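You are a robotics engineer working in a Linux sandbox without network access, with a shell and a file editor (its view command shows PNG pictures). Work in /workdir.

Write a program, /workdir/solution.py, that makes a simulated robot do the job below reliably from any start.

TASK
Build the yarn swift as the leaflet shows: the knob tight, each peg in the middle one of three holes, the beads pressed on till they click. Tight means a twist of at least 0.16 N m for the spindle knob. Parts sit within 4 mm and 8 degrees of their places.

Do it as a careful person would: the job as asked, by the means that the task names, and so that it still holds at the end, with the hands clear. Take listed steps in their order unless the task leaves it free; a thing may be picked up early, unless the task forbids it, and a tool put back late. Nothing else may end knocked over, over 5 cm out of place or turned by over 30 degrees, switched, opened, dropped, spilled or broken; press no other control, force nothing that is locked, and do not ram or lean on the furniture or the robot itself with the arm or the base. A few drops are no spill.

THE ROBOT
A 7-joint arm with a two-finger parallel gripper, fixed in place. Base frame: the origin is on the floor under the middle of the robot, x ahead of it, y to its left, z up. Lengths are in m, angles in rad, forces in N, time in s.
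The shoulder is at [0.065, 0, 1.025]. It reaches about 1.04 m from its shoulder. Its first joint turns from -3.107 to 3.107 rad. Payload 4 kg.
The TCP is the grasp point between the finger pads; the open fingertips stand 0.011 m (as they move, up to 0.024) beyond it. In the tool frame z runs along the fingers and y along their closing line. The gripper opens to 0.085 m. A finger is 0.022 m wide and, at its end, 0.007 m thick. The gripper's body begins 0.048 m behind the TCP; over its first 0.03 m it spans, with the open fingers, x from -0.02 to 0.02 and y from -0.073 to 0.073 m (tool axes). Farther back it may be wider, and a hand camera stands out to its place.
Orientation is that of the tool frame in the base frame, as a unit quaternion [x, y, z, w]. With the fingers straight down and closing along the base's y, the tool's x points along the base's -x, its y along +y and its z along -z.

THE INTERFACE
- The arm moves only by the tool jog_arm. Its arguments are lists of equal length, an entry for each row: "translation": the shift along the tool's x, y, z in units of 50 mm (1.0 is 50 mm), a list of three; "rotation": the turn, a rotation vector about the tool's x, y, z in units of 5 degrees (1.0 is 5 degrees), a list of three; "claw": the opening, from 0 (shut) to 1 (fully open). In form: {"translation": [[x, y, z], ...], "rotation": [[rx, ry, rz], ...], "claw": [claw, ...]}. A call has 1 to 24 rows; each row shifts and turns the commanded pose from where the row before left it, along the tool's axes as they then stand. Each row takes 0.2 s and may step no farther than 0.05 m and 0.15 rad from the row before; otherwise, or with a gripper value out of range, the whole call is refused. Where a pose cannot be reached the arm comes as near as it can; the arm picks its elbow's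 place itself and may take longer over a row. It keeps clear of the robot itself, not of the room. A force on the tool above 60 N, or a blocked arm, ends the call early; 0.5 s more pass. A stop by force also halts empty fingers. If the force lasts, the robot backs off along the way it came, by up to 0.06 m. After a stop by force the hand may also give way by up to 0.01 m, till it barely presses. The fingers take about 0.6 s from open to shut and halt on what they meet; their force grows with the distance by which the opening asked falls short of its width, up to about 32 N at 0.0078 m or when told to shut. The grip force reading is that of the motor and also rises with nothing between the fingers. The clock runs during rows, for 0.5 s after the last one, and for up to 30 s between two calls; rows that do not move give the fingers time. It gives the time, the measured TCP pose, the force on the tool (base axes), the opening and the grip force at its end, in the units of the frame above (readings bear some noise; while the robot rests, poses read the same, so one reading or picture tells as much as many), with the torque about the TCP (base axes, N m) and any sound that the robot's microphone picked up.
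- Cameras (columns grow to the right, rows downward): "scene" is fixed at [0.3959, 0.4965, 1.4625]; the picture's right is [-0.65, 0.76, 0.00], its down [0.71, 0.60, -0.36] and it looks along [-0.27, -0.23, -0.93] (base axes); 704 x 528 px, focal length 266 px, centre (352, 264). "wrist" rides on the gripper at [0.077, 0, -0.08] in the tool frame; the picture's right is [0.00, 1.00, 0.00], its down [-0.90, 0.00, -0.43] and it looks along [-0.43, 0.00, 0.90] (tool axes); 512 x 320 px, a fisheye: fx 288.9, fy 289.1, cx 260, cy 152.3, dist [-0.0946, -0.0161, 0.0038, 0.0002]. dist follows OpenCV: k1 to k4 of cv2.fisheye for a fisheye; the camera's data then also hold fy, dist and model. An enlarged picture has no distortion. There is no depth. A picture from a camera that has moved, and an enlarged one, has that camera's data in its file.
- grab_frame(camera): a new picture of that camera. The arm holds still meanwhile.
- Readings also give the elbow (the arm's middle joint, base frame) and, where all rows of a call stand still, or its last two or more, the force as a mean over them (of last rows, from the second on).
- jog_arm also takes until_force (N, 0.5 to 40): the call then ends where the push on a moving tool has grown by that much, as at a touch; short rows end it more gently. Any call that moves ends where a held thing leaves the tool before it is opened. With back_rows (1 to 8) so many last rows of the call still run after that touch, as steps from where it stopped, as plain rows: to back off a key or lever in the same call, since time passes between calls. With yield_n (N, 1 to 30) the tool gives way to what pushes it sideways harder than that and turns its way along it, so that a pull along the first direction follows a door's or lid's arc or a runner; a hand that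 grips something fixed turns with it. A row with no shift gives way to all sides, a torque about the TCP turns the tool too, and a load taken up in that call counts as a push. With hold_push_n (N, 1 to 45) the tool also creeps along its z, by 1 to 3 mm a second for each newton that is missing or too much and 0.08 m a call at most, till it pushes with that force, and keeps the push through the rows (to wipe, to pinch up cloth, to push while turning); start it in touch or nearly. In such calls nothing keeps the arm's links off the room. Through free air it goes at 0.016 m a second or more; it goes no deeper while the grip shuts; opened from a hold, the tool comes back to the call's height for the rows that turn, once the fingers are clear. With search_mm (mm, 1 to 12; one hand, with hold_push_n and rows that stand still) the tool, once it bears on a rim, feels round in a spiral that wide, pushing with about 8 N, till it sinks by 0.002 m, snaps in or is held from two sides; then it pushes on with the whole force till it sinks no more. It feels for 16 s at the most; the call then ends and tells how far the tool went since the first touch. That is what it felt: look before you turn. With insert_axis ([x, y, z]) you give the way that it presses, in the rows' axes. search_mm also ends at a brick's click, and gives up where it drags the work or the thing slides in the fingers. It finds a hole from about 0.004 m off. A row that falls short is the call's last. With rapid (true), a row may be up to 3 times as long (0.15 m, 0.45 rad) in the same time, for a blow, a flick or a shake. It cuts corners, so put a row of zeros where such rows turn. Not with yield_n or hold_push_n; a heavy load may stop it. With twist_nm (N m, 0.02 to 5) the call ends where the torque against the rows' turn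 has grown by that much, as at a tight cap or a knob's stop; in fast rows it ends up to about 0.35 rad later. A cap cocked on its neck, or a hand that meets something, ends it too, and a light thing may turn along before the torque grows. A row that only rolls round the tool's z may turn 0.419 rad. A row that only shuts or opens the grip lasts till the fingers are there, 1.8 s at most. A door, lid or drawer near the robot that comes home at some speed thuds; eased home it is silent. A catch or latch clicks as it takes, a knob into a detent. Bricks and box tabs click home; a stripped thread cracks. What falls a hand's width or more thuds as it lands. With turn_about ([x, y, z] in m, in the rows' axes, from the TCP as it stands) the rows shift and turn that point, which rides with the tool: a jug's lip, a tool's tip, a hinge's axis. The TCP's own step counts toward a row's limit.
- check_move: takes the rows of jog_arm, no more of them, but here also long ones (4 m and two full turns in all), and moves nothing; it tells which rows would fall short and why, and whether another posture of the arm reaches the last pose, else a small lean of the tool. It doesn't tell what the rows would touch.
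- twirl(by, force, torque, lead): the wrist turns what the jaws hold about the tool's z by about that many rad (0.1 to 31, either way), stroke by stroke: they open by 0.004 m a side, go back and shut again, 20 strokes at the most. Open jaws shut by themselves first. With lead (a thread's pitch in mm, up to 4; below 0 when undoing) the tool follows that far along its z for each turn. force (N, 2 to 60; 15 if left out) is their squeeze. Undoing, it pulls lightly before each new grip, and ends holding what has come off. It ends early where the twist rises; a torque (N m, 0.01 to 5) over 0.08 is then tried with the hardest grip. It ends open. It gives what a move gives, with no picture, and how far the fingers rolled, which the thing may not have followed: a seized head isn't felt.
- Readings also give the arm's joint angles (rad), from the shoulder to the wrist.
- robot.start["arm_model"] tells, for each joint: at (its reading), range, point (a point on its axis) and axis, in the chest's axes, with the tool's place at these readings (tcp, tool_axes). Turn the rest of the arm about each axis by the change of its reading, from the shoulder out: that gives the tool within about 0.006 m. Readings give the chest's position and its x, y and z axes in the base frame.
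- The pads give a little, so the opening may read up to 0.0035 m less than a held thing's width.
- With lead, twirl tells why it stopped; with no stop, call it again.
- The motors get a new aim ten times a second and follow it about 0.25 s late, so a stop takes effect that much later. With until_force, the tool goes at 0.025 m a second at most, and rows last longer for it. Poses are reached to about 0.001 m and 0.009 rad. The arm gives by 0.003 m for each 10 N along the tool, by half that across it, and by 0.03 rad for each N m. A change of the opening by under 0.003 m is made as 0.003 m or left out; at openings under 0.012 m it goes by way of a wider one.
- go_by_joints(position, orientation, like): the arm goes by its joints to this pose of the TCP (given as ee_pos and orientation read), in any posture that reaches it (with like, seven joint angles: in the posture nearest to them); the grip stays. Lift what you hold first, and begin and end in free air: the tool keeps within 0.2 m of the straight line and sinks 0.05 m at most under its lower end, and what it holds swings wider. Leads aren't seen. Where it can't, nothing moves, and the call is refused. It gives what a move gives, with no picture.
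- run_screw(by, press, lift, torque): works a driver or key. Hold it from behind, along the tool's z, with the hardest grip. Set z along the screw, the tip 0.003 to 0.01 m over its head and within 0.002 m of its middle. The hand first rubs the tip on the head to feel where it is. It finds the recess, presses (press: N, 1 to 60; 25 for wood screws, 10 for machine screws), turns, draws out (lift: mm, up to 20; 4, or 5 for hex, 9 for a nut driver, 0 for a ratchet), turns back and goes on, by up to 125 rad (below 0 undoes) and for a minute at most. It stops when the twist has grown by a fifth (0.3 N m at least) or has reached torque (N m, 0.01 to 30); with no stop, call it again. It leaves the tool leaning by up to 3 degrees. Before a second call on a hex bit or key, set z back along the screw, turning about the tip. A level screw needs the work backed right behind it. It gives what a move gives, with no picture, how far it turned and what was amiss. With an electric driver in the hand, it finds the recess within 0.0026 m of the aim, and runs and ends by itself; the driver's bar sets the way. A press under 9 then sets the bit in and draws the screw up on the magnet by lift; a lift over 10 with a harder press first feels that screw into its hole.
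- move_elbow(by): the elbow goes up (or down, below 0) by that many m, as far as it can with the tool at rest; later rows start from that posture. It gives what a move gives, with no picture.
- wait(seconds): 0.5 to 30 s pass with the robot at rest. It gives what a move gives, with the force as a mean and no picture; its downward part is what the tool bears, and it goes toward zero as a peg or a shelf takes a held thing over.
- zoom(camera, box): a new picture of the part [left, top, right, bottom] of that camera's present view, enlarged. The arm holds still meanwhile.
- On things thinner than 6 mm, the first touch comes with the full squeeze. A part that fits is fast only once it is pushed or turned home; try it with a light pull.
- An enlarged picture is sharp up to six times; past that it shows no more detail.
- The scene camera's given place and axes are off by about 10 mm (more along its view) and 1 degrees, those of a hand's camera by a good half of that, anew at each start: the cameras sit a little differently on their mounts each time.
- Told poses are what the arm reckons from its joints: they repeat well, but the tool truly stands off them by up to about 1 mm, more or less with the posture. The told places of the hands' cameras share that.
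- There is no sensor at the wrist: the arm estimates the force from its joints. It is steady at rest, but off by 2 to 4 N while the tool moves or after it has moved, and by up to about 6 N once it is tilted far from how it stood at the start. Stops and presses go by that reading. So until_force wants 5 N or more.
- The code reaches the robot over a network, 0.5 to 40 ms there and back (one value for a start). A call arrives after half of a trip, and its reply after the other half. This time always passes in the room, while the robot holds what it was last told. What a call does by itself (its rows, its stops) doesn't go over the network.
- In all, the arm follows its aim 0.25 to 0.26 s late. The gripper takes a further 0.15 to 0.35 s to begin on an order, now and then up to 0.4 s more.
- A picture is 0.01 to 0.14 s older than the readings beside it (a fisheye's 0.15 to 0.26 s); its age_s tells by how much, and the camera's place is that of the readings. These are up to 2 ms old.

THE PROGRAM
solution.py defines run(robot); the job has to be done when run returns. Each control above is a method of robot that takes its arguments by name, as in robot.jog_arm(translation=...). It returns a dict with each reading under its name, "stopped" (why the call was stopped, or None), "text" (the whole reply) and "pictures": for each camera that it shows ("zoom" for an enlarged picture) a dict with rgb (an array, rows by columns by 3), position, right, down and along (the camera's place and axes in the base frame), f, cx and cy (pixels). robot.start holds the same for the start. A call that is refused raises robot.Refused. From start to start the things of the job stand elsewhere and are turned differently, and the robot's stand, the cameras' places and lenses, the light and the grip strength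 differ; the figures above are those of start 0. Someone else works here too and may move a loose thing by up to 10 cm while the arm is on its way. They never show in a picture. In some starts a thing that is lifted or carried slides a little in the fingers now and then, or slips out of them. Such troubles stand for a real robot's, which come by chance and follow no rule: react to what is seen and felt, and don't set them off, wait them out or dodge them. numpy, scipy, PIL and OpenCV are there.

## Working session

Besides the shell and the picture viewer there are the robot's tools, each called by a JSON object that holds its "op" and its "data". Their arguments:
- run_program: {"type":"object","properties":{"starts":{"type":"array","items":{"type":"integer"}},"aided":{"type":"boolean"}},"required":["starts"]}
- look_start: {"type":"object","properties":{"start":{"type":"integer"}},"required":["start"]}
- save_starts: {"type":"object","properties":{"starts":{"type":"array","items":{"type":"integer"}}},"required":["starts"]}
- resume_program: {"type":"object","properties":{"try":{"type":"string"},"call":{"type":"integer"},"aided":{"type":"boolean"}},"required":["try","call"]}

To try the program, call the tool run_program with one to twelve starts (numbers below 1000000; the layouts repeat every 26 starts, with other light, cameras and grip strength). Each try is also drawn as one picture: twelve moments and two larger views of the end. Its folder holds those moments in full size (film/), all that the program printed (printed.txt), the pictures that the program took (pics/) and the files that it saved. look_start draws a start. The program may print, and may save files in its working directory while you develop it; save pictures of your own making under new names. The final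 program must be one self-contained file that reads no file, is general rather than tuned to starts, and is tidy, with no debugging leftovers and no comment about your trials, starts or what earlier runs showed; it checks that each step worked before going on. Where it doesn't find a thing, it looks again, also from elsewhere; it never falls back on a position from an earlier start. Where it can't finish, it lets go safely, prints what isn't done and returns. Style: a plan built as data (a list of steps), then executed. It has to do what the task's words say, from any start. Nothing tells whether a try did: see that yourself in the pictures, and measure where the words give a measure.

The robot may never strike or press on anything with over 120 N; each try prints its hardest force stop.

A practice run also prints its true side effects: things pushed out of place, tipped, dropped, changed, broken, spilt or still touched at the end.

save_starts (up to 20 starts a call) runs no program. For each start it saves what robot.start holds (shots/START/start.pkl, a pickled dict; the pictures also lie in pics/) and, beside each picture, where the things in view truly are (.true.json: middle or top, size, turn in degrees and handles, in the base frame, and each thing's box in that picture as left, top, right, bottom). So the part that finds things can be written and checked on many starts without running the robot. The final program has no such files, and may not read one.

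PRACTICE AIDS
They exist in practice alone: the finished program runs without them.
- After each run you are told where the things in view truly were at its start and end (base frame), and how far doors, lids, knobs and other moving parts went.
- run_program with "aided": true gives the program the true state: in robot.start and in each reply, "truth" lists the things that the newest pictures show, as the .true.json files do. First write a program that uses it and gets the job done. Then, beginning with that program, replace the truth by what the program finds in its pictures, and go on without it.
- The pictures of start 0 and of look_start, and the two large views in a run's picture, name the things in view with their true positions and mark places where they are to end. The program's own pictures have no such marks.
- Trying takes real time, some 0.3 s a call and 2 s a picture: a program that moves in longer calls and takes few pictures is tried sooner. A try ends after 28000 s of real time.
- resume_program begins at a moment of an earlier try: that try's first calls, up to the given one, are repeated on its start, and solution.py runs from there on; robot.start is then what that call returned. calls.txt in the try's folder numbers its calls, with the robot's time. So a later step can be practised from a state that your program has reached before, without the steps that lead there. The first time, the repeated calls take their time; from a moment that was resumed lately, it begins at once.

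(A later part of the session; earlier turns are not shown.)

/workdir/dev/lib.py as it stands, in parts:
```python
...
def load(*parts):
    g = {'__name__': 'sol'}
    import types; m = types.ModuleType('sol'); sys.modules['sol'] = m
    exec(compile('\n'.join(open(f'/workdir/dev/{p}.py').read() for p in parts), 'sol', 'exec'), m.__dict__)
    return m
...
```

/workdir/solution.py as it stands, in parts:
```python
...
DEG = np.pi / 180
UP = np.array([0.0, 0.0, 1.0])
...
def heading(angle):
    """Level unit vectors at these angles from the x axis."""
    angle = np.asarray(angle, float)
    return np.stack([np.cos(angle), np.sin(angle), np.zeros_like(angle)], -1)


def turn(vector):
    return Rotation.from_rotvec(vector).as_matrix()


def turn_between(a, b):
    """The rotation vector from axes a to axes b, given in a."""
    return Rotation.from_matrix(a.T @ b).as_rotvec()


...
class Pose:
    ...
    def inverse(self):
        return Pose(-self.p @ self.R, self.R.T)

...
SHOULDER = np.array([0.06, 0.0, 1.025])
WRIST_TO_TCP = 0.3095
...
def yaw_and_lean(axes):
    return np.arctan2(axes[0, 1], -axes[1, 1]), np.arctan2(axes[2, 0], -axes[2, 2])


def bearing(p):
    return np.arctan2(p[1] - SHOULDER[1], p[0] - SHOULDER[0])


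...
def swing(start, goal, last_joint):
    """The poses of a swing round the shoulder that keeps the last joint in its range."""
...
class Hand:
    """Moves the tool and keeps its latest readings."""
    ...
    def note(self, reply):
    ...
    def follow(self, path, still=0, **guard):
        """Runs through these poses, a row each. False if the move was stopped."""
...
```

```bash
cd /workdir; for s in 0 1 5 6; do echo "#### $s"; grep -v "^   v\|THING" runs/023_start$s/log.txt | cut -c1-170 | head -70; done
```

```text
#### 0
   t0.0 [-24.7 375.4 334.4] F [0. 0. 0.] M [0.0, 0.0, 0.0] w85.2  
== find the table  t=0
== calibrate the hand camera  t=0
   t3.6 [ 17.2 401.  275.3] F [-1.  -0.8  1.5] M [-0.03, -0.16, 0.04] w85.2  
   t4.6 [ 17.4 401.  275.4] F [-1.  -0.7  1.5] M [-0.05, -0.16, 0.04] w85.2  
   t5.7 [ 17.4 401.  275.4] F [-0.9 -0.8  1.5] M [-0.04, -0.15, 0.05] w85.2  
   t7.0 [ 17.4 401.  275.4] F [-1.  -0.8  1.5] M [-0.05, -0.16, 0.05] w85.2  
   t8.2 [ 17.4 401.  275.4] F [-1.1 -0.5  1.5] M [-0.09, -0.16, 0.04] w85.2  
   t9.3 [ 17.4 401.  275.4] F [-1.1 -0.9  1.5] M [-0.04, -0.17, 0.05] w85.2  
   t10.4 [ 17.4 401.  275.4] F [-1.2 -0.6  1.6] M [-0.06, -0.18, 0.03] w85.2  
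   t11.6 [ 17.4 401.  275.4] F [-1.1 -0.8  1.6] M [-0.06, -0.17, 0.05] w85.2  
   t12.7 [ 17.4 401.  275.4] F [-1.1 -0.6  1.6] M [-0.07, -0.17, 0.04] w85.2  
   t13.9 [ 17.4 401.  275.4] F [-1.1 -0.7  1.5] M [-0.04, -0.16, 0.03] w85.2  
   t15.0 [ 17.4 401.  275.4] F [-1.2 -0.8  1.4] M [-0.03, -0.19, 0.04] w85.2  
   t17.4 [226.2 367.8 274.4] F [-0.5  0.3 -0.3] M [-0.17, 0.13, -0.05] w85.2  
   t18.4 [225.7 368.  274.5] F [-0.4  0.3 -0.3] M [-0.15, 0.15, -0.03] w85.2  
   t19.5 [225.7 368.  274.5] F [-0.5  0.3 -0.1] M [-0.18, 0.14, -0.04] w85.2  
   t20.6 [225.7 368.  274.5] F [-0.4  0.2 -0.1] M [-0.17, 0.15, -0.04] w85.2  
   t22.2 [225.7 368.  274.5] F [-0.5  0.3 -0.3] M [-0.16, 0.12, -0.06] w85.2  
   t23.7 [225.7 368.  274.5] F [-0.3  0.4 -0.3] M [-0.18, 0.17, -0.04] w85.2  
   t25.0 [225.7 368.  274.5] F [-0.5  0.5 -0.2] M [-0.19, 0.12, -0.06] w85.2  
   t27.4 [387.6 236.  275.5] F [ 1.  -0.3  0.6] M [-0.12, 0.29, 0.02] w85.2  
   t28.4 [387.4 236.5 275.5] F [0.2 0.2 0.3] M [-0.16, 0.2, -0.01] w85.2  
   t29.6 [387.4 236.5 275.6] F [0.2 0.2 0.3] M [-0.15, 0.2, -0.01] w85.2  
   t31.9 [460.4  40.9 274.7] F [2.  1.3 0. ] M [-0.14, 0.39, -0.08] w85.2  
   t32.9 [460.4  41.7 274.6] F [1.9 1.6 0. ] M [-0.18, 0.36, -0.1] w85.2  
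   t34.0 [460.4  41.7 274.7] F [1.8 1.8 0.1] M [-0.2, 0.36, -0.12] w85.2  
   t36.1 [668.6  62.2 268.2] F [ 1.  -0.2  1.3] M [-0.07, 0.32, 0.0] w85.2  
   t37.1 [669.1  62.7 268.3] F [2.  0.7 1. ] M [-0.09, 0.37, -0.11] w85.2  
   t40.0 [554.6 359.1 269.7] F [ 0.5 -1.4  2.5] M [0.01, 0.29, 0.02] w85.2  
   t41.0 [554.5 359.2 269.4] F [-0.1 -1.1  2.4] M [-0.05, 0.23, -0.01] w85.2  
   t42.1 [554.6 359.1 269.5] F [ 0.1 -1.   2.4] M [-0.05, 0.25, 0.0] w85.2  
   t46.1 [309.5 557.1 269.2] F [ 1.7 -0.2 -0.2] M [-0.01, 0.23, 0.06] w85.2  
   t47.2 [309.8 556.9 269.4] F [ 2.  -0.2  0.2] M [-0.05, 0.25, 0.08] w85.2  
   t48.3 [309.8 556.9 269.4] F [ 2.  -0.4  0.1] M [-0.03, 0.25, 0.1] w85.2  
   t51.7 [ -3.7 609.1 268.3] F [ 1.4  0.3 -0.6] M [0.08, 0.1, 0.07] w85.2  
   t52.7 [ -3.3 609.1 268.4] F [ 1.3  0.1 -0.8] M [0.12, 0.1, 0.06] w85.2  
   t56.1 [218.7 511.  184.4] F [0.7 0.5 2.1] M [-0.13, 0.15, 0.02] w85.2  
   t57.1 [218.6 511.3 184. ] F [ 1.  -0.8  2. ] M [0.0, 0.18, 0.03] w85.2  
   t58.9 [219.9 509.9  55.5] F [ 0.2 -1.8  1.2] M [0.04, 0.01, -0.03] w85.2  
   t60.0 [219.8 509.8  55.9] F [ 0.3 -1.6  1.5] M [0.01, 0.02, -0.03] w85.2  
   t61.3 [147.5 512.1  74.9] F [ 0.6 -2.1  0.1] M [0.34, 0.03, -0.12] w85.2  
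   t62.3 [147.5 512.1  74.9] F [-0.6 -2.6  1.1] M [0.31, -0.06, -0.13] w85.2  
   t66.5 [281.  470.5  75.2] F [ 0.3 -1.3  0.5] M [0.14, 0.03, 0.12] w85.2  
   t67.5 [281.2 470.8  75.8] F [ 0.3 -1.4  0.5] M [0.15, 0.03, 0.11] w85.2  
   t69.0 [214.9 493.4  61.1] F [1.7 1.3 0.7] M [-0.24, 0.15, 0.0] w85.2  
   t70.0 [214.9 493.8  61.2] F [2.3 1.3 0.3] M [-0.14, 0.18, 0.04] w85.2  
   t73.2 [252.2 524.8  78.2] F [-2.   0.5  0.8] M [-0.1, -0.31, -0.02] w85.2  
   t74.2 [252.2 524.6  78.3] F [-1.9  0.3  0.6] M [-0.07, -0.3, -0.03] w85.2  
   t77.2 [241.2 550.1  91.8] F [-1.6  1.2 -0.7] M [-0.18, -0.28, 0.14] w85.2  
   t78.2 [240.9 549.8  91.5] F [-2.3  1.2 -1. ] M [-0.27, -0.36, 0.19] w85.2  
   t83.9 [233.5 553.2  75.6] F [ 0.1 -1.1 -1. ] M [0.26, 0.02, 0.11] w85.2  
   t84.9 [233.5 553.2  75.5] F [ 0.2 -1.  -1. ] M [0.24, 0.05, 0.12] w85.2  
   t87.9 [201.5 539.4  77.7] F [ 0.2 -0.1 -1. ] M [0.05, 0.05, 0.07] w85.2  
   t88.9 [200.8 539.5  77.7] F [ 0.2 -0.9 -0.3] M [0.23, 0.07, 0.14] w85.2  
   t91.9 [223.1 554.2  92.1] F [-2.1 -1.3 -1.6] M [0.15, -0.32, 0.13] w85.2  
   t92.9 [222.9 554.   91.7] F [-1.8 -1.2 -2. ] M [0.12, -0.27, 0.12] w85.2  
   mount [  -0.94  -35.87 -108.77] [3.08 0.99 4.82]
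== find the parts  t=93
   t98.5 [117.4 497.8 272.1] F [ 2.2 -1.8 -1.1] M [0.32, 0.28, 0.04] w85.2  
   t102.2 [ 19.1 401.8 272.1] F [0.1 3.  0.2] M [-0.4, 0.05, -0.04] w85.2  
   t103.2 [ 19.1 401.8 271.9] F [0.1 3.  0.2] M [-0.4, 0.04, -0.05] w85.2  
   t104.3 [ 19.1 401.8 272. ] F [0.  3.  0.2] M [-0.39, 0.03, -0.04] w85.2  
   t105.6 [ 19.1 401.8 272. ] F [0.1 2.9 0.3] M [-0.41, 0.04, -0.04] w85.2  
   t106.8 [ 19.1 401.8 272. ] F [0.  2.9 0.1] M [-0.38, 0.04, -0.05] w85.2  
   t108.0 [ 19.1 401.8 272. ] F [0.2 2.8 0.2] M [-0.38, 0.07, -0.04] w85.2  
   t109.1 [ 19.1 401.8 272. ] F [0.2 3.  0.3] M [-0.4, 0.05, -0.04] w85.2  
   t110.2 [ 19.1 401.8 272. ] F [0.2 3.1 0.3] M [-0.42, 0.07, -0.02] w85.2  
   t111.4 [ 19.1 401.8 272. ] F [0.  2.9 0.2] M [-0.38, 0.05, -0.05] w85.2  
   t112.5 [ 19.1 401.8 272. ] F [0.  3.1 0.2] M [-0.4, 0.05, -0.04] w85.2  
#### 1
   t0.0 [172.2 422.7 281.2] F [0. 0. 0.] M [0.0, 0.0, 0.0] w85.1  
== find the table  t=0
== calibrate the hand camera  t=0
   t3.9 [ 41.4 403.4 275.7] F [-1.9  0.2 -1.5] M [0.12, -0.08, -0.19] w85.1  
   t4.9 [ 41.8 403.5 275.5] F [-1.9  0.2 -1.4] M [0.13, -0.07, -0.22] w85.1  
   t6.0 [ 41.8 403.5 275.6] F [-1.9  0.1 -1.4] M [0.11, -0.08, -0.21] w85.1  
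   t7.3 [ 41.7 403.5 275.6] F [-1.9  0.1 -1.4] M [0.13, -0.08, -0.2] w85.1  
   t8.6 [ 41.7 403.5 275.6] F [-1.9  0.2 -1.4] M [0.12, -0.07, -0.23] w85.1  
   t9.7 [ 41.7 403.5 275.6] F [-1.9  0.1 -1.5] M [0.15, -0.08, -0.21] w85.1  
   t10.8 [ 41.7 403.5 275.6] F [-1.9  0.2 -1.5] M [0.13, -0.09, -0.22] w85.1  
   t13.1 [246.8 358.5 275.8] F [-2.5 -0.1  0. ] M [-0.11, -0.3, -0.47] w85.1  
   t14.1 [246.1 358.9 275.6] F [-2.6  0.2  0. ] M [-0.16, -0.28, -0.47] w85.1  
   t15.3 [246.1 358.9 275.7] F [-2.6  0.2  0. ] M [-0.16, -0.3, -0.46] w85.1  
   t16.5 [246.1 358.9 275.7] F [-2.6  0.2  0. ] M [-0.17, -0.28, -0.46] w85.1  
   t18.8 [401.2 217.1 274.9] F [-2.9  1.2  0. ] M [-0.22, -0.44, -0.33] w85.1  
   t19.8 [400.7 217.2 274.6] F [-2.4  1.3 -0.4] M [-0.2, -0.42, -0.37] w85.1  
   t20.9 [400.7 217.2 274.6] F [-2.3  1.3 -0.5] M [-0.19, -0.42, -0.36] w85.1  
   t22.1 [400.7 217.2 274.6] F [-2.4  1.3 -0.5] M [-0.21, -0.43, -0.38] w85.1  
   t24.6 [464.5  17.9 274.4] F [-2.2  0.5  0. ] M [-0.18, -0.17, -0.18] w85.1  
   t25.6 [464.5  18.6 274.1] F [-2.2  0.6  0.1] M [-0.19, -0.18, -0.19] w85.1  
   t26.7 [464.5  18.7 274.2] F [-2.3  0.5  0.1] M [-0.18, -0.21, -0.16] w85.1  
   t28.5 [464.5  18.6 274.2] F [-2.4  0.6  0.1] M [-0.19, -0.22, -0.16] w85.1  
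   t31.5 [672.  28. 269.] F [-1.4  1.5 -0.3] M [-0.19, -0.08, -0.47] w85.1  
   t32.5 [671.9  27.9 269. ] F [-1.3  1.4 -0.2] M [-0.16, -0.07, -0.46] w85.1  
   t33.6 [672.   27.9 268.9] F [-1.4  1.5 -0.2] M [-0.16, -0.07, -0.47] w85.1  
   t35.0 [671.9  27.9 268.9] F [-1.3  1.4 -0.4] M [-0.17, -0.08, -0.46] w85.1  
   t36.7 [671.9  27.9 268.9] F [-1.3  1.3 -0.4] M [-0.17, -0.08, -0.43] w85.1  
   t37.9 [671.9  27.9 268.9] F [-1.3  1.4 -0.3] M [-0.18, -0.06, -0.47] w85.1  
   t41.8 [575.9 327.8 270. ] F [-3.1 -0.1 -0.4] M [-0.2, -0.31, -0.36] w85.1  
   t42.8 [576.  327.8 269.9] F [-3.1 -0.1 -0.4] M [-0.18, -0.32, -0.36] w85.1  
   t43.9 [576.  327.8 269.9] F [-3.  -0.1 -0.4] M [-0.19, -0.31, -0.36] w85.1  
   t45.2 [576.  327.8 269.9] F [-3.  -0.1 -0.4] M [-0.18, -0.33, -0.39] w85.1  
   t46.7 [576.  327.8 269.9] F [-3.  -0.1 -0.4] M [-0.18, -0.33, -0.37] w85.1  
   t47.9 [576.  327.8 269.9] F [-3.  -0.2 -0.4] M [-0.2, -0.32, -0.39] w85.1  
   t50.8 [343.2 543.6 271. ] F [-0.3  0.8 -0.1] M [-0.15, 0.05, -0.17] w85.1  
   t51.8 [343.5 543.3 271.2] F [-0.4  0.7  0.2] M [-0.11, 0.05, -0.25] w85.1  
   t52.9 [343.5 543.3 271. ] F [-0.4  0.7  0.3] M [-0.12, 0.05, -0.24] w85.1  
   t54.1 [343.5 543.3 271.1] F [-0.5  0.7  0.2] M [-0.08, 0.05, -0.26] w85.1  
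   t55.2 [343.5 543.3 271.1] F [-0.5  0.7  0.2] M [-0.09, 0.07, -0.24] w85.1  
   t58.1 [ 32.9 610.9 271.2] F [-2.1 -0.2 -1.4] M [0.01, -0.19, -0.33] w85.1  
   t59.1 [ 33.1 610.8 271.4] F [-2.  -0.7 -1.5] M [0.08, -0.23, -0.34] w85.1  
   t61.2 [ 57.  608.1 185.5] F [-2.7  0.3 -0.5] M [-0.13, -0.3, -0.18] w85.1  
   t62.2 [ 57.  608.1 185.5] F [-2.7  0.4 -0.5] M [-0.14, -0.3, -0.2] w85.1  
   t64.0 [ 58.3 605.   54.8] F [-2.2 -0.4 -0.5] M [-0.04, -0.23, -0.32] w85.1  
   t65.0 [ 58.2 605.3  55.5] F [-2.3 -0.5 -0.4] M [-0.06, -0.24, -0.32] w85.1  
   t66.5 [-12.2 585.4  75.9] F [-1.8 -0.6  0.7] M [-0.03, -0.27, -0.15] w85.1  
   t67.5 [-12.  585.6  75.6] F [-2.  -0.7  0.5] M [0.0, -0.24, -0.15] w85.1  
   t72.5 [127.7 586.9  75.7] F [-1.8  0.5 -1.2] M [-0.09, -0.18, -0.29] w85.1  
   t73.6 [127.8 586.8  75.8] F [-1.9  0.6 -1.2] M [-0.09, -0.18, -0.29] w85.1  
   t75.0 [ 58.8 588.9  62.6] F [-2.2 -0.1 -1.1] M [-0.03, -0.14, -0.29] w85.1  
   t76.0 [ 58.1 589.2  63.1] F [-2.   0.8 -1. ] M [-0.27, -0.15, -0.21] w85.1  
   t79.2 [ 84.5 627.4  78.1] F [-0.5 -0.1 -0.7] M [-0.01, 0.07, 0.03] w85.1  
   t80.2 [ 84.7 627.4  78.3] F [-0.6 -0.1 -0.5] M [0.0, 0.06, 0.02] w85.1  
   t83.3 [ 68.4 647.1  92.1] F [-0.9  1.4 -1.1] M [-0.32, -0.2, -0.01] w85.1  
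   t84.3 [ 67.9 646.9  91.9] F [-1.   1.3 -1.5] M [-0.31, -0.18, 0.01] w85.1  
   t89.3 [ 57.4 652.3  76.1] F [-1.8  0.9 -0.8] M [-0.37, -0.21, -0.04] w85.1  
   t90.3 [ 57.4 652.2  76.2] F [-1.7  0.9 -0.8] M [-0.36, -0.18, -0.07] w85.1  
   t93.3 [ 33.2 629.7  78.2] F [-2.   0.2 -0.4] M [-0.17, -0.23, -0.21] w85.1  
   t94.4 [ 32.5 629.4  78.7] F [-2.8 -0.4 -0.1] M [-0.12, -0.34, -0.2] w85.1  
   t97.4 [ 51.7 647.7  91.3] F [-2.1 -0.3 -0.4] M [-0.03, -0.33, -0.12] w85.1  
   t98.5 [ 51.5 647.8  91.7] F [-2.1 -0.2 -0.4] M [-0.06, -0.33, -0.15] w85.1  
calibrate the hand camera: too few views of the disc; trying again
   t104.1 [ 44.6 500.5 276.5] F [-2.5  1.6  0.2] M [-0.23, -0.31, -0.35] w85.1  
   t107.1 [ 41.  403.7 276.5] F [-2.8  0.8 -0.2] M [-0.24, -0.26, -0.17] w85.1  
   t108.2 [ 41.  403.8 276.3] F [-2.8  0.8 -0.2] M [-0.19, -0.27, -0.14] w85.1  
   t109.3 [ 41.  403.8 276.4] F [-2.8  0.8 -0.2] M [-0.21, -0.3, -0.16] w85.1  
   t110.5 [ 41.  403.8 276.4] F [-2.8  0.8 -0.2] M [-0.21, -0.25, -0.18] w85.1  
   t111.8 [ 40.9 403.8 276.4] F [-2.8  0.9 -0.1] M [-0.24, -0.28, -0.17] w85.1  
   t112.9 [ 40.9 403.8 276.4] F [-2.9  0.9 -0.2] M [-0.23, -0.29, -0.18] w85.1  
   t115.1 [247.1 358.2 275.8] F [-2.8  1.  -0.6] M [-0.25, -0.23, -0.15] w85.1  
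#### 5
   t0.0 [537.8 -76.8 286.6] F [0. 0. 0.] M [0.0, 0.0, 0.0] w85.1  
== find the table  t=0
== calibrate the hand camera  t=0
   t5.7 [478.4 -18.  277.6] F [0.7 0.  1.5] M [0.07, 0.06, -0.03] w85.1  
   t7.2 [465.1  -7.5 275.9] F [-0.9 -2.2  1.5] M [0.42, 0.02, 0.13] w85.1  
   t8.3 [465.2  -7.6 275.5] F [-0.8 -2.4  1.5] M [0.43, 0.03, 0.13] w85.1  
   t9.4 [465.2  -7.6 275.6] F [-0.8 -2.4  1.5] M [0.42, 0.03, 0.13] w85.1  
   t10.8 [465.2  -7.6 275.6] F [-0.8 -2.4  1.5] M [0.41, 0.03, 0.12] w85.1  
   t12.1 [465.2  -7.6 275.6] F [-0.8 -2.4  1.5] M [0.41, 0.03, 0.14] w85.1  
   t14.6 [413.8 196.3 275.6] F [ 0.7 -3.5  1.5] M [0.53, -0.04, 0.13] w85.1  
   t15.6 [414.1 195.8 275.9] F [ 0.7 -3.5  1.5] M [0.55, -0.03, 0.14] w85.1  
   t16.8 [414.1 195.8 275.8] F [ 0.7 -3.5  1.4] M [0.55, -0.05, 0.14] w85.1  
   t18.1 [414.1 195.8 275.8] F [ 0.7 -3.5  1.5] M [0.54, -0.05, 0.14] w85.1  
   t19.4 [414.1 195.8 275.8] F [ 0.7 -3.6  1.5] M [0.57, -0.05, 0.14] w85.1  
   t20.6 [414.1 195.8 275.8] F [ 0.7 -3.5  1.5] M [0.55, -0.04, 0.14] w85.1  
   t21.8 [414.1 195.8 275.8] F [ 0.7 -3.4  1.5] M [0.54, -0.03, 0.15] w85.1  
   t23.3 [414.1 195.8 275.8] F [ 0.7 -3.5  1.5] M [0.54, -0.04, 0.14] w85.1  
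   t24.5 [414.1 195.8 275.8] F [ 0.6 -3.5  1.5] M [0.54, -0.06, 0.12] w85.1  
   t25.7 [414.1 195.8 275.8] F [ 0.7 -3.6  1.5] M [0.56, -0.04, 0.13] w85.1  
   t28.1 [268.7 346.1 275.5] F [ 0.  -2.2  1.1] M [0.44, -0.1, 0.07] w85.1  
   t29.2 [268.8 346.  275.5] F [ 0.1 -2.2  1.1] M [0.47, -0.09, 0.08] w85.1  
   t30.3 [268.8 346.  275.5] F [ 0.3 -2.3  1.2] M [0.45, -0.08, 0.08] w85.1  
   t31.5 [268.8 345.9 275.5] F [ 0.1 -2.2  1.1] M [0.46, -0.09, 0.09] w85.1  
   t32.7 [268.8 346.  275.5] F [ 0.1 -2.2  1.2] M [0.44, -0.1, 0.07] w85.1  
   t33.8 [268.8 346.  275.5] F [ 0.2 -2.2  1.1] M [0.43, -0.07, 0.07] w85.1  
   t35.0 [268.8 345.9 275.5] F [ 0.1 -2.2  1.2] M [0.46, -0.09, 0.08] w85.1  
   t37.2 [ 67.  405.  275.4] F [ 0.2 -1.5  1.4] M [0.26, 0.11, 0.06] w85.1  
   t38.2 [ 67.5 405.  275.2] F [ 0.2 -1.5  1.3] M [0.29, 0.1, 0.07] w85.1  
   t40.5 [ 70.8 613.  270.3] F [-0.4 -2.9  0.3] M [0.4, -0.08, 0.02] w85.1  
   t41.5 [ 70.9 613.  270.4] F [-0.4 -3.   0.1] M [0.45, -0.08, -0.04] w85.1  
   t42.7 [ 70.9 613.  270.4] F [-0.3 -3.   0.1] M [0.46, -0.06, -0.03] w85.1  
   t44.1 [ 70.9 613.  270.4] F [-0.3 -2.9  0.1] M [0.44, -0.05, -0.03] w85.1  
   t45.3 [ 70.9 613.  270.4] F [-0.4 -2.9  0.1] M [0.45, -0.08, -0.05] w85.1  
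   t48.2 [375.7 524.2 269.2] F [-0.4 -1.6  2.2] M [0.16, 0.01, -0.04] w85.1  
   t49.2 [376.1 523.8 269.1] F [-0.3 -2.   2. ] M [0.19, 0.06, 0.03] w85.1  
   t50.4 [376.1 523.8 269.1] F [-0.2 -1.9  2. ] M [0.17, 0.06, 0.04] w85.1  
   t51.6 [376.1 523.8 269.1] F [-0.3 -1.8  2. ] M [0.16, 0.06, 0.02] w85.1  
   t53.2 [376.1 523.8 269.1] F [-0.3 -1.9  2.1] M [0.17, 0.06, 0.03] w85.1  
   t56.5 [595.1 296.4 269.9] F [-1.7  0.8  2.4] M [0.04, 0.01, -0.2] w85.1  
   t57.6 [595.3 296.  269.8] F [-1.7  0.2  2.7] M [0.16, -0.16, -0.15] w85.1  
   t58.8 [595.3 296.  269.8] F [-1.7  0.2  2.7] M [0.16, -0.16, -0.14] w85.1  
   t61.8 [672.7 -11.5 270.2] F [-0.2  0.4  1.3] M [0.13, 0.14, -0.01] w85.1  
   t62.9 [672.8 -11.3 270.4] F [-0.1 -0.2  1.3] M [0.1, 0.02, 0.17] w85.1  
   t64.0 [672.8 -11.3 270.4] F [ 0.  -0.2  1.2] M [0.09, 0.02, 0.16] w85.1  
   t65.5 [672.8 -11.3 270.4] F [ 0.  -0.2  1.3] M [0.09, 0.02, 0.17] w85.1  
   t67.1 [672.8 -11.3 270.4] F [-0.1 -0.2  1.3] M [0.1, 0.02, 0.16] w85.1  
   t72.4 [328.8 475.  184.9] F [ 0.9 -1.2  1.5] M [0.26, 0.16, 0.01] w85.1  
   t73.5 [329.7 475.1 184.9] F [ 0.8 -1.2  1.2] M [0.29, 0.1, -0.03] w85.1  
   t75.3 [326.  472.3  55.6] F [-0.2 -1.5  1.6] M [0.29, -0.04, 0.13] w85.1  
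   t76.3 [326.3 472.2  56.1] F [-0.2 -1.3  1.6] M [0.28, -0.05, 0.14] w85.1  
   t77.8 [256.5 490.3  76.7] F [-0.5 -0.7  0.8] M [0.22, 0.05, -0.08] w85.1  
   t78.8 [256.8 490.2  75.9] F [-0.5 -1.   0.6] M [0.33, -0.02, -0.03] w85.1  
   t83.0 [377.7 421.   74.8] F [-1.5 -0.9  2.5] M [0.11, -0.31, 0.06] w85.1  
   t84.0 [378.2 420.8  75. ] F [-1.1 -0.7  2.4] M [0.01, -0.29, 0.03] w85.1  
   t85.5 [318.5 457.1  63.6] F [ 0.  -2.1  1.5] M [0.35, -0.23, -0.05] w85.1  
   t86.6 [318.4 457.2  63.3] F [ 0.5 -2.2  1.5] M [0.37, -0.14, 0.02] w85.1  
   t89.8 [359.8 480.7  78.3] F [-0.5 -1.4  1.3] M [0.3, -0.14, 0.01] w85.1  
   t90.8 [360.  480.6  78.6] F [-0.7 -1.4  1.3] M [0.33, -0.17, -0.01] w85.1  
   t93.8 [352.2 505.3  92.9] F [-0.1 -0.7  0.3] M [0.22, 0.05, 0.08] w85.1  
   t94.8 [352.3 505.   92.7] F [ 0.1 -0.7  0.3] M [0.22, 0.05, 0.06] w85.1  
   t100.0 [350.1 512.2  75.6] F [ 0.1  0.  -0.7] M [0.07, 0.1, 0.0] w85.1  
   t101.0 [349.9 512.4  75.7] F [ 0.1  0.  -0.6] M [0.08, 0.11, 0.02] w85.1  
   t104.0 [314.5 504.3  78.2] F [0.7 0.2 0.2] M [0.12, 0.11, -0.01] w85.1  
   t105.1 [314.6 504.1  78.2] F [0.6 0.2 0.3] M [0.08, 0.1, -0.05] w85.1  
   t108.1 [339.3 511.8  92.5] F [-0.5 -0.5  0.1] M [0.22, -0.02, 0.08] w85.1  
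   t109.1 [339.  511.9  92.4] F [-0.5 -0.4  0.1] M [0.22, -0.02, 0.08] w85.1  
   mount [   6.02  -39.56 -106.42] [13.08 -3.52 -2.68]
== find the parts  t=109
   t114.8 [214.5 489.1 273.3] F [0.5 0.1 1.5] M [0.08, 0.09, 0.11] w85.1  
   t119.0 [ 59.  400.3 273.1] F [ 1.7 -0.6  2.1] M [0.09, 0.19, 0.1] w85.1  
#### 6
   t0.0 [186.5 420.2 278.2] F [0. 0. 0.] M [0.0, 0.0, 0.0] w85.1  
== find the table  t=0
== calibrate the hand camera  t=0
   t3.9 [ 40.6 402.8 274.9] F [ 0.8 -1.2  0.1] M [0.16, -0.06, 0.2] w85.1  
   t4.9 [ 40.7 402.7 275. ] F [ 0.6 -1.   0. ] M [0.13, -0.06, 0.17] w85.1  
   t6.0 [ 40.7 402.7 275. ] F [ 0.6 -1.   0. ] M [0.13, -0.09, 0.17] w85.1  
   t7.2 [ 40.7 402.7 275. ] F [ 0.6 -0.9 -0.1] M [0.16, -0.07, 0.18] w85.1  
   t8.5 [ 40.7 402.7 275. ] F [ 0.6 -1.  -0.1] M [0.14, -0.08, 0.17] w85.1  
   t9.6 [ 40.7 402.7 275. ] F [ 0.6 -1.   0. ] M [0.12, -0.08, 0.18] w85.1  
   t10.8 [ 40.7 402.7 275. ] F [ 0.6 -0.9  0. ] M [0.11, -0.08, 0.17] w85.1  
   t11.9 [ 40.7 402.7 275. ] F [ 0.6 -0.9  0. ] M [0.13, -0.09, 0.15] w85.1  
   t13.0 [ 40.7 402.7 275. ] F [ 0.6 -1.   0. ] M [0.15, -0.1, 0.17] w85.1  
   t14.2 [ 40.7 402.7 275. ] F [ 0.6 -1.   0. ] M [0.12, -0.09, 0.17] w85.1  
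   t16.4 [244.6 358.  273.8] F [ 0.4 -0.4  0. ] M [0.02, 0.09, 0.16] w85.1  
   t17.4 [244.1 358.3 274.1] F [ 0.  -0.1 -0.3] M [0.01, 0.04, 0.1] w85.1  
   t18.5 [244.1 358.3 274. ] F [-0.1 -0.1 -0.3] M [0.0, 0.02, 0.1] w85.1  
   t19.9 [244.1 358.3 274. ] F [-0.1 -0.1 -0.2] M [-0.03, 0.03, 0.09] w85.1  
   t21.2 [244.1 358.3 274. ] F [-0.1 -0.2 -0.3] M [-0.01, 0.0, 0.11] w85.1  
   t23.5 [399.2 217.8 276.1] F [ 0.7 -1.3 -0.2] M [0.3, 0.15, 0.16] w85.1  
   t24.5 [398.7 218.2 275.9] F [ 0.4 -1.2 -0.1] M [0.3, 0.11, 0.14] w85.1  
   t25.7 [398.7 218.2 275.9] F [ 0.3 -1.1 -0.1] M [0.33, 0.11, 0.13] w85.1  
   t26.9 [398.7 218.2 275.9] F [ 0.3 -1.2 -0.1] M [0.32, 0.1, 0.13] w85.1  
   t28.1 [398.7 218.2 275.9] F [ 0.3 -1.2  0. ] M [0.3, 0.12, 0.15] w85.1  
   t30.5 [462.6  19.2 275.9] F [ 0.3  0.2 -1.2] M [0.02, 0.14, 0.32] w85.1  
   t31.5 [462.7  19.7 275.7] F [ 0.2  0.2 -1.3] M [0.02, 0.12, 0.32] w85.1  
   t32.6 [462.7  19.7 275.8] F [ 0.3  0.3 -1.2] M [0.03, 0.14, 0.31] w85.1  
   t34.4 [462.7  19.7 275.8] F [ 0.3  0.3 -1.2] M [0.03, 0.15, 0.33] w85.1  
   t35.7 [462.7  19.7 275.8] F [ 0.3  0.3 -1.2] M [0.02, 0.13, 0.31] w85.1  
   t38.2 [671.   28.5 268.8] F [ 0.5 -0.3  0.8] M [0.13, 0.27, 0.31] w85.1  
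   t39.3 [671.   28.5 268.7] F [ 0.6 -0.3  0.8] M [0.13, 0.32, 0.31] w85.1  
   t40.4 [671.   28.5 268.8] F [ 0.6 -0.3  0.9] M [0.14, 0.3, 0.31] w85.1  
   t42.2 [671.   28.4 268.8] F [ 0.6 -0.3  0.8] M [0.15, 0.32, 0.33] w85.1  
   t43.5 [671.   28.5 268.8] F [ 0.6 -0.3  0.8] M [0.14, 0.32, 0.31] w85.1  
   t47.0 [573.  331.3 268.3] F [ 0.4 -0.8  1. ] M [0.28, 0.11, 0.49] w85.1  
   t48.0 [573.2 330.9 268.3] F [ 0.4 -0.9  1. ] M [0.28, 0.1, 0.48] w85.1  
   t49.1 [573.2 330.9 268.3] F [ 0.5 -0.9  1. ] M [0.29, 0.11, 0.48] w85.1  
   t50.6 [573.2 330.9 268.3] F [ 0.4 -0.9  1. ] M [0.29, 0.1, 0.47] w85.1  
   t53.5 [339.  542.5 269.7] F [ 1.6 -0.6 -1.7] M [0.44, -0.08, 0.44] w85.1  
   t54.5 [339.4 542.4 270.1] F [ 1.3 -0.6 -1.2] M [0.37, -0.09, 0.31] w85.1  
   t55.7 [339.5 542.3 270. ] F [ 1.2 -0.6 -1.2] M [0.39, -0.06, 0.32] w85.1  
   t56.8 [339.5 542.3 270. ] F [ 1.3 -0.6 -1.3] M [0.39, -0.06, 0.33] w85.1  
   t58.0 [339.5 542.3 270. ] F [ 1.2 -0.6 -1.2] M [0.37, -0.07, 0.31] w85.1  
   t59.1 [339.5 542.3 270. ] F [ 1.2 -0.6 -1.2] M [0.37, -0.07, 0.32] w85.1  
   t62.3 [ 35.2 612.  269.9] F [1.8 0.1 0.1] M [0.02, -0.05, 0.06] w85.1 stopped in row 11: the arm was blocked (forearm on the robot's body);  {'the forearm leant on som
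   t63.0 [ 35.2 611.9 270.1] F [ 1.6  0.  -1.1] M [0.2, -0.11, 0.11] w85.1 stopped in row 1: the arm was blocked (arm near the robot's body); the {'hardest press of base,
calibrate the hand camera: the hand met something on its way; trying again
   t63.7 [ 35.2 611.8 269.8] F [ 2.  -1.9 -0.6] M [0.37, 0.04, 0.27] w85.1 stopped in row 1: the arm was blocked (arm near the robot's body); the {'hardest press of base,
   t64.6 [ 35.4 611.8 271.9] F [ 1.8 -1.2 -0.1] M [0.25, 0.05, 0.27] w85.1 stopped in row 2: the arm was blocked (arm near the robot's body); the {'hardest press of base,
calibrate the hand camera: the hand met something on its way; trying again
   t65.3 [ 35.3 611.7 271.9] F [ 2.2 -0.9 -0.4] M [0.27, 0.1, 0.23] w85.1 stopped in row 1: the arm was blocked (arm near the robot's body); the {'hardest press of base, 
   t66.4 [ 35.2 611.4 278. ] F [ 1.3 -1.  -0.2] M [0.17, -0.02, 0.03] w85.1 stopped in row 3: the arm was blocked (arm near the robot's body); the {'hardest press of base
calibrate the hand camera: the hand met something on its way; trying again
   t67.1 [ 35.2 611.3 278. ] F [ 2.4 -1.4 -1.3] M [0.18, 0.09, 0.33] w85.1 stopped in row 1: the arm was blocked (arm near the robot's body); the {'hardest press of base,
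   t68.1 [ 35.3 611.1 282.4] F [ 1.   0.4 -1. ] M [0.08, 0.08, 0.37] w85.1 stopped in row 3: the arm was blocked (arm near the robot's body); the {'hardest press of base,
calibrate the hand camera: the hand met something on its way; trying again
   t68.8 [ 35.3 611.  282.5] F [ 1.8 -1.5 -1.3] M [0.22, 0.01, 0.27] w85.1 stopped in row 1: the arm was blocked (arm near the robot's body); the {'hardest press of base,
   t70.0 [ 35.7 610.8 290.7] F [ 1.8 -1.5 -1.1] M [0.3, 0.05, 0.23] w85.1 stopped in row 4: the arm was blocked (arm near the robot's body); the {'hardest press of base, 
calibrate the hand camera: the hand met something on its way; trying again
   t70.7 [ 35.7 610.6 290.7] F [ 1.9 -1.3 -1.4] M [0.39, -0.01, 0.11] w85.1 stopped in row 1: the arm was blocked (arm near the robot's body); the {'hardest press of base
   t71.4 [ 35.6 610.7 291. ] F [ 1.5 -1.5 -1.5] M [0.48, -0.09, 0.02] w85.1 stopped in row 1: the arm was blocked (arm near the robot's body); the {'hardest press of base
calibrate the hand camera: the hand met something on its way; trying again
   t73.3 [ 41.  402.6 274.5] F [ 0.3 -1.2 -0.8] M [0.15, 0.0, 0.16] w85.1  {'hardest press of base, trunk or arm so far': '42 N'}
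   t74.3 [ 41.  402.8 274.7] F [ 0.5 -0.9 -0.6] M [0.1, 0.05, 0.12] w85.1  {'hardest press of base, trunk or arm so far': '42 N'}
   t75.4 [ 41.  402.8 274.7] F [ 0.5 -0.9 -0.5] M [0.09, 0.03, 0.12] w85.1  {'hardest press of base, trunk or arm so far': '42 N'}
   t76.7 [ 41.  402.8 274.7] F [ 0.5 -0.8 -0.5] M [0.08, 0.03, 0.1] w85.1  {'hardest press of base, trunk or arm so far': '42 N'}
   t78.0 [ 41.  402.8 274.7] F [ 0.5 -0.8 -0.6] M [0.08, 0.04, 0.13] w85.1  {'hardest press of base, trunk or arm so far': '42 N'}
   t79.2 [ 41.  402.8 274.7] F [ 0.5 -0.8 -0.6] M [0.08, 0.05, 0.1] w85.1  {'hardest press of base, trunk or arm so far': '42 N'}
   t80.3 [ 41.  402.8 274.7] F [ 0.6 -0.8 -0.6] M [0.09, 0.04, 0.12] w85.1  {'hardest press of base, trunk or arm so far': '42 N'}
   t81.4 [ 41.  402.8 274.7] F [ 0.6 -0.8 -0.6] M [0.08, 0.04, 0.12] w85.1  {'hardest press of base, trunk or arm so far': '42 N'}
   t82.6 [ 41.  402.8 274.7] F [ 0.5 -0.8 -0.6] M [0.09, 0.06, 0.14] w85.1  {'hardest press of base, trunk or arm so far': '42 N'}
```

View /workdir/runs/023_start6/film.png

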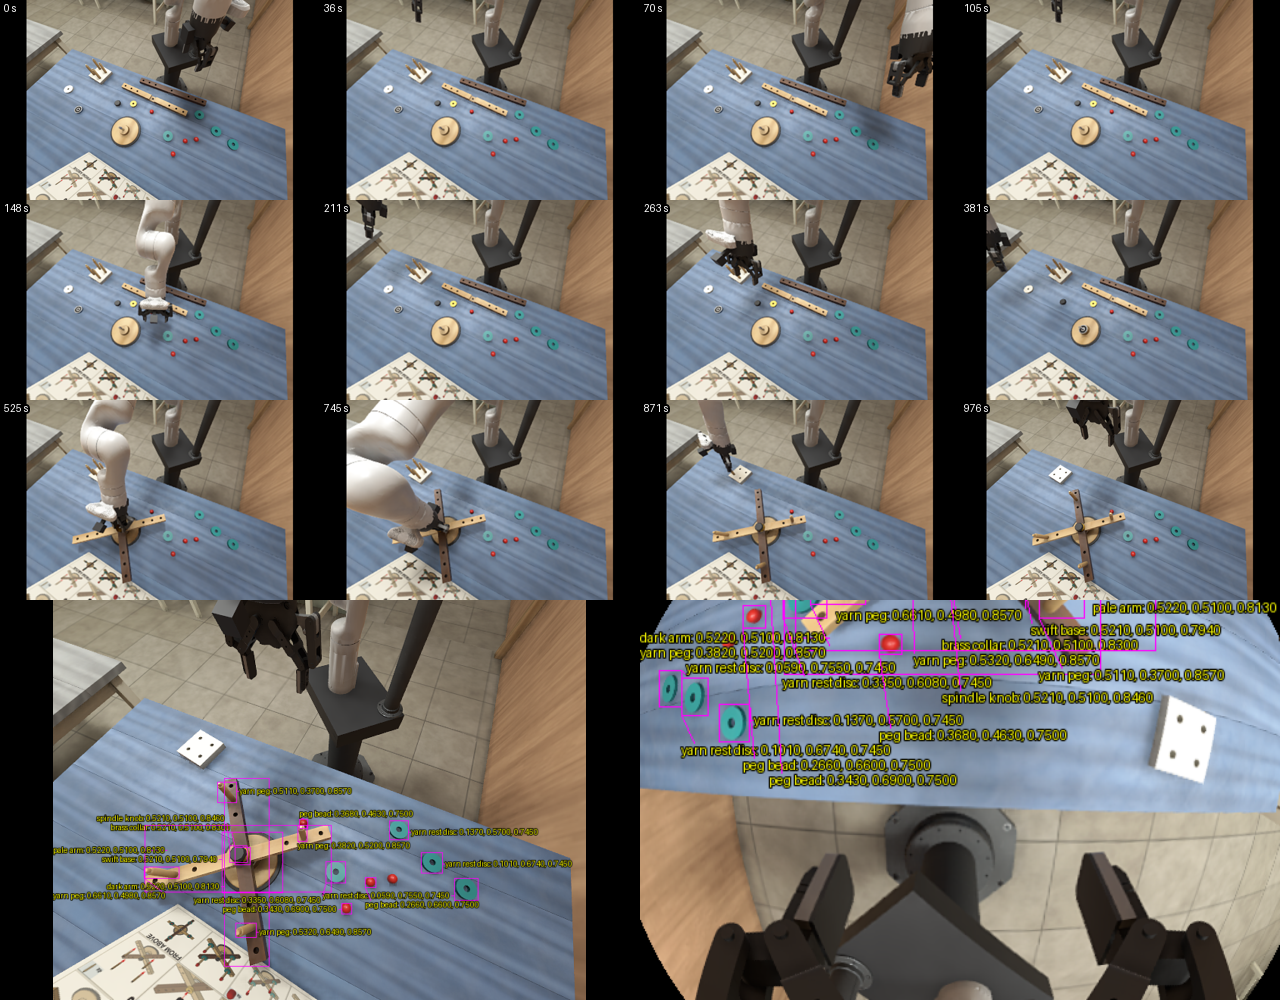

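```bash
cd /workdir; grep -n "blocked" runs/023_start6/log.txt | head -2; head -c 1500 runs/023_start6/calls.txt; echo; sed -n 60,80p runs/023_start6/calls.txt | cut -c1-250; ls runs/023_start6/film runs/023_start6/pics | head -30; python3 - <<'E'
import pickle
d=pickle.load(open('/workdir/shots/6/start.pkl','rb')) if __import__('os').path.exists('/workdir/shots/6/start.pkl') else None
import os; print(os.listdir('/workdir/shots'))
if d:
    print({k:v for k,v in d.items() if k not in('pictures',)})
E
```

```text
108:   t62.3 [ 35.2 612.  269.9] F [1.8 0.1 0.1] M [0.02, -0.05, 0.06] w85.1 stopped in row 11: the arm was blocked (forearm on the robot's body);  {'the forearm leant on something, up to 47 N': '', 'hardest press of base, trunk or arm so far': '42 N'}
109:   t63.0 [ 35.2 611.9 270.1] F [ 1.6  0.  -1.1] M [0.2, -0.11, 0.11] w85.1 stopped in row 1: the arm was blocked (arm near the robot's body); the {'hardest press of base, trunk or arm so far': '42 N'}
1 3.9 s jog_arm
2 4.9 s wait
3 4.9 s grab_frame
4 6.0 s wait
5 6.0 s zoom
6 7.2 s wait
7 7.3 s zoom
8 8.5 s wait
9 8.5 s zoom
10 9.6 s wait
11 9.7 s zoom
12 10.8 s wait
13 10.8 s zoom
14 11.9 s wait
15 11.9 s zoom
16 13.0 s wait
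17 13.0 s zoom
18 14.2 s wait
19 14.2 s zoom
20 16.4 s jog_arm
21 17.4 s wait
22 17.4 s grab_frame
23 18.5 s wait
24 18.6 s zoom
25 19.9 s wait
26 20.0 s zoom
27 21.2 s wait
28 21.2 s zoom
29 23.5 s jog_arm
30 24.5 s wait
31 24.5 s grab_frame
32 25.7 s wait
33 25.7 s zoom
34 26.9 s wait
35 26.9 s zoom
36 28.1 s wait
37 28.1 s zoom
38 30.5 s jog_arm
39 31.5 s wait
40 31.5 s grab_frame
41 32.6 s wait
42 32.6 s zoom
43 34.4 s wait
44 34.4 s zoom
45 35.7 s wait
46 35.8 s zoom
47 38.2 s jog_arm
48 39.3 s wait
49 39.3 s grab_frame
50 40.4 s wait
51 40.4 s zoom
52 42.2 s wait
53 42.2 s zoom
54 43.5 s wait
55 43.5 s zoom
56 47.0 s jog_arm
57 48.0 s wait
58 48.0 s grab_frame
59 49.1 s wait
60 49.2 s zoom
61 50.6 s wait
62 50.6 s zoom
63 53.5 s jog_arm
64 54.5 s wait
65 54.5 s grab_frame
66 55.7 s wait
67 55.7 s zoom
68 56.8 s wait
69 56.8 s zoom
70 58.0 s wait
71 58.0 s zoom
72 59.1 s wait
73 59.1 s zoom
74 62.3 s jog_arm
75 63.0 s jog_arm
76 63.7 s jog_arm
77 64.6 s jog_arm
78 65.3 s jog_arm
79 66.4 s jog_arm
80 67.1 s jog_arm
81 68.1 s jog_arm
82 68.8 s jog_arm
83 70.0 s jog_arm
84 70.7 s jog_arm
85 71.4 s jog_arm
86 73.3 s jog_arm
87 74.3 s wait
88 74.4 s grab_frame
89 75.4 s wait
90 75.5 s zoom
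91 76.7 s wait
92 76.7 s zoom
93 78.0 s wait
94 78.0 s zoom
95
60 49.2 s zoom
61 50.6 s wait
62 50.6 s zoom
63 53.5 s jog_arm
64 54.5 s wait
65 54.5 s grab_frame
66 55.7 s wait
67 55.7 s zoom
68 56.8 s wait
69 56.8 s zoom
70 58.0 s wait
71 58.0 s zoom
72 59.1 s wait
73 59.1 s zoom
74 62.3 s jog_arm
75 63.0 s jog_arm
76 63.7 s jog_arm
77 64.6 s jog_arm
78 65.3 s jog_arm
79 66.4 s jog_arm
80 67.1 s jog_arm
runs/023_start6/film:
00_0s.png
01_36s.png
02_70s.png
03_105s.png
04_148s.png
05_211s.png
06_263s.png
07_381s.png
08_525s.png
09_745s.png
10_871s.png
11_976s.png

runs/023_start6/pics:
000_scene.json
000_scene.png
000_wrist.json
000_wrist.png
003_wrist.json
003_wrist.png
006_zoom.json
006_zoom.png
008_zoom.json
008_zoom.png
010_zoom.json
010_zoom.png
012_zoom.json
012_zoom.png
014_zoom.json
['3', '8', '5', '9', '2', '11', '6', '7', '0', '10', '12', '4', '1']
{'stopped': None, 'text': 'time_s: 0.0\nee_pos: [0.1865, 0.4202, 1.0182]\norientation: [0.0, 1.0, 0.0, 0.0]\nft_force: [0.0, 0.0, 0.0]\nmoment: [0.0, 0.0, 0.0]\nwidth: 0.0851\ngrip_force: 0.0\njoint angles: [1.276, 0.337, 0.0, 1.538, 0.0, 1.267, 1.866]\nelbow: [0.1061, 0.1309, 1.4219]\nchest position: [-0.0, 0.0, 1.025]\nchest axes: [[1.0, 0.0, 0.0], [0.0, 1.0, 0.0], [0.0, 0.0, 1.0]]', 'time_s': 0.0, 'ee_pos': [0.1865, 0.4202, 1.0182], 'orientation': [0.0, 1.0, 0.0, 0.0], 'ft_force': [0.0, 0.0, 0.0], 'moment': [0.0, 0.0, 0.0], 'width': 0.0851, 'grip_force': 0.0, 'joint angles': [1.276, 0.337, 0.0, 1.538, 0.0, 1.267, 1.866], 'elbow': [0.1061, 0.1309, 1.4219], 'chest position': [-0.0, 0.0, 1.025], 'chest axes': [[1.0, 0.0, 0.0], [0.0, 1.0, 0.0], [0.0, 0.0, 1.0]], 'arm_model': {'at': [1.27496, 0.33667, -0.00017, 1.53798, -0.00017, 1.26728, 1.86646], 'range': [[-3.05433, 3.05433], [-2.19911, 2.19911], [-3.05433, 3.05433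], [0.03491, 2.53073], [-3.05433, 3.05433], [-2.04204, 2.04204], [-3.05433, 3.05433]], 'point': [[0.06, 0.0, -0.1284], [0.0651, -0.0016, 0.0], [0.0915, 0.063, 0.1986], [0.1056, 0.1314, 0.3971], [0.1575, 0.3235, 0.3348], [0.1867, 0.4202, 0.3031], [0.1865, 0.4202, 0.1356]], 'axis': [[0.0, 0.0, 1.0], [-0.9566, 0.2915, 0.0], [-0.0963, -0.316, -0.9439], [-0.9566, 0.2913, 0.0001], [-0.2779, -0.9128, 0.2992], [-0.9566, 0.2913, 0.0002], [0.0003, 0.0003, 1.0]], 'slides': [False, False, False, False, False, False, False], 'tcp': [0.1865, 0.4202, -0.0064], 'tool_axes': [[-1.0, 0.0, 0.0003], [0.0, 1.0, -0.0003], [-0.0003, -0.0003, -1.0]]}}
```

View /workdir/start0/pics/000_scene.png

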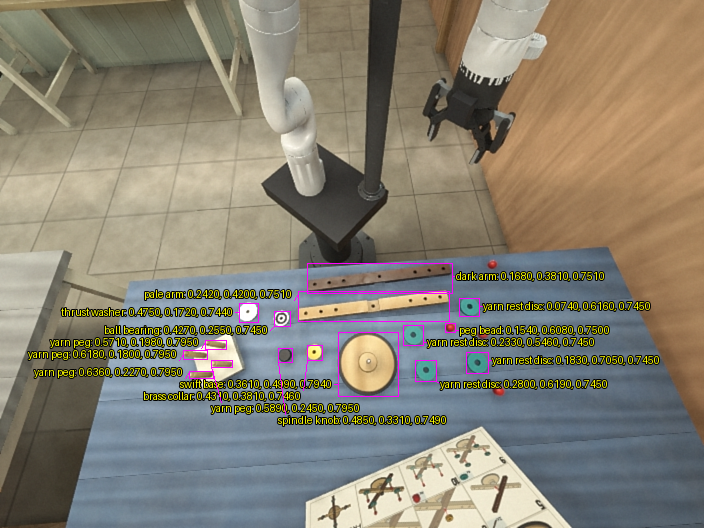

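```bash
cd /workdir; cat > dev/e10.py <<'E'
def run(robot):
    Hand.note = _n
    h = Hand(robot)
    def show(tag=''):
        r = h.reply; e = np.array(r['elbow']); w = h.pose.p - WRIST_TO_TCP*h.pose.R[:,2]
        side = np.cross(UP, heading(bearing(w)))
        print(tag, 'tcp', h.pose.p, 'b%.0f' % (bearing(h.pose.p)/DEG), 'elbow', np.round(e,3), 'side %.3f' % ((e-SHOULDER)@side), 'q', np.array(r['joint angles']), r['stopped'] or '')
    show()
    yaw, lean = yaw_and_lean(h.pose.R)
    d = 30*DEG
    goal = Pose(SHOULDER, turn(d*UP)) @ Pose(-SHOULDER) @ h.pose
    path = swing(h.pose, goal, h.last_joint)
    rows = [a.inverse() @ b for a, b in zip([h.pose]+path, path)]
    r = robot.check_move(translation=[(s.p / 0.05).tolist() for s in rows], rotation=[(turn_between(np.eye(3), s.R) / (5 * DEG)).tolist() for s in rows], claw=[1.0]*len(rows))
    print(r['text'])
    for k in range(0, len(path), 2):
        ok = h.follow(path[k:k+2]); show()
        if not ok: break
    r = robot.move_elbow(by=0.1); h.note(r); h.aim = h.pose; show('up'); print(r['text'][-300:])
    robot.grab_frame(camera='scene')
E
cat dev/p[1-6].py dev/dbg.py dev/e10.py > solution.py; cat runs/023_start6/pics/000_scene.json; for s in 0 1 2 3 4 5 6 7 8 9 10 11 12; do python3 -c "
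import pickle
d=pickle.load(open('/workdir/shots/$s/start.pkl','rb'));print($s,d['pictures']['scene']['position'],d['ee_pos'],d['elbow'],d['joint angles'])"; done
```

```text
{"position": [0.3979, 0.6443, 1.3028], "right": [-0.9342, 0.3567, 0.0], "down": [0.3262, 0.8543, -0.4047], "along": [-0.1443, -0.378, -0.9145], "f": 285.3, "cx": 352.0, "cy": 264.0, "age_s": 0.072}0 [0.3959 0.4965 1.4625] [-0.0247, 0.3754, 1.0744] [0.0721, 0.0811, 1.437] [1.491, 0.202, -0.374, 1.555, 0.073, 1.398, 1.272]
1 [0.3994 0.648  1.4617] [0.1722, 0.4227, 1.0212] [0.1, 0.13, 1.4228] [1.311, 0.33, 0.005, 1.538, -0.002, 1.272, 1.836]
2 [ 0.4047 -0.488   1.3088] [0.5376, 0.0791, 0.9883] [0.287, -0.0989, 1.3651] [-0.377, 0.642, -0.956, 1.422, 0.529, 1.346, 2.541]
3 [0.0554 0.64   1.3067] [0.4445, -0.1173, 1.0577] [0.16, -0.0009, 1.434] [0.049, 0.232, 0.447, 1.571, -0.103, 1.361, -2.731]
4 [0.2249 0.6478 1.4625] [0.5379, 0.0768, 0.9904] [0.286, -0.1002, 1.365] [-0.382, 0.641, -0.956, 1.419, 0.524, 1.351, 2.548]
5 [0.0586 0.649  1.3044] [0.5378, -0.0768, 1.0266] [0.2561, 0.0501, 1.3939] [0.283, 0.49, 0.73, 1.379, -0.325, 1.393, -2.698]
6 [0.3979 0.6443 1.3028] [0.1865, 0.4202, 1.0182] [0.1061, 0.1309, 1.4219] [1.276, 0.337, 0.0, 1.538, 0.0, 1.267, 1.866]
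7 [0.0551 0.6459 1.463 ] [0.4893, 0.1844, 1.0228] [0.2518, -0.011, 1.3989] [-0.024, 0.483, -0.682, 1.414, 0.305, 1.349, 2.471]
8 [0.3966 0.6422 1.3047] [0.504, 0.0856, 1.0446] [0.2579, -0.1091, 1.3801] [-0.463, 0.579, -1.129, 1.405, 0.518, 1.478, 2.494]
9 [ 0.3948 -0.638   1.309 ] [0.4566, 0.0577, 1.0534] [0.1899, -0.103, 1.411] [-0.618, 0.419, -1.115, 1.552, 0.382, 1.407, 2.616]
10 [0.2202 0.6458 1.3022] [0.327, 0.3235, 1.0562] [0.1381, 0.081, 1.4302] [0.846, 0.271, -0.04, 1.506, 0.01, 1.365, 2.253]
11 [0.3959 0.644  1.3034] [0.2102, 0.43, 1.0513] [0.114, 0.1371, 1.419] [1.234, 0.356, 0.003, 1.401, -0.002, 1.384, 1.911]
12 [ 0.3989 -0.4859  1.3115] [0.107, 0.4476, 1.0102] [0.0892, 0.1492, 1.4169] [1.415, 0.37, -0.07, 1.518, 0.028, 1.253, 1.653]
```

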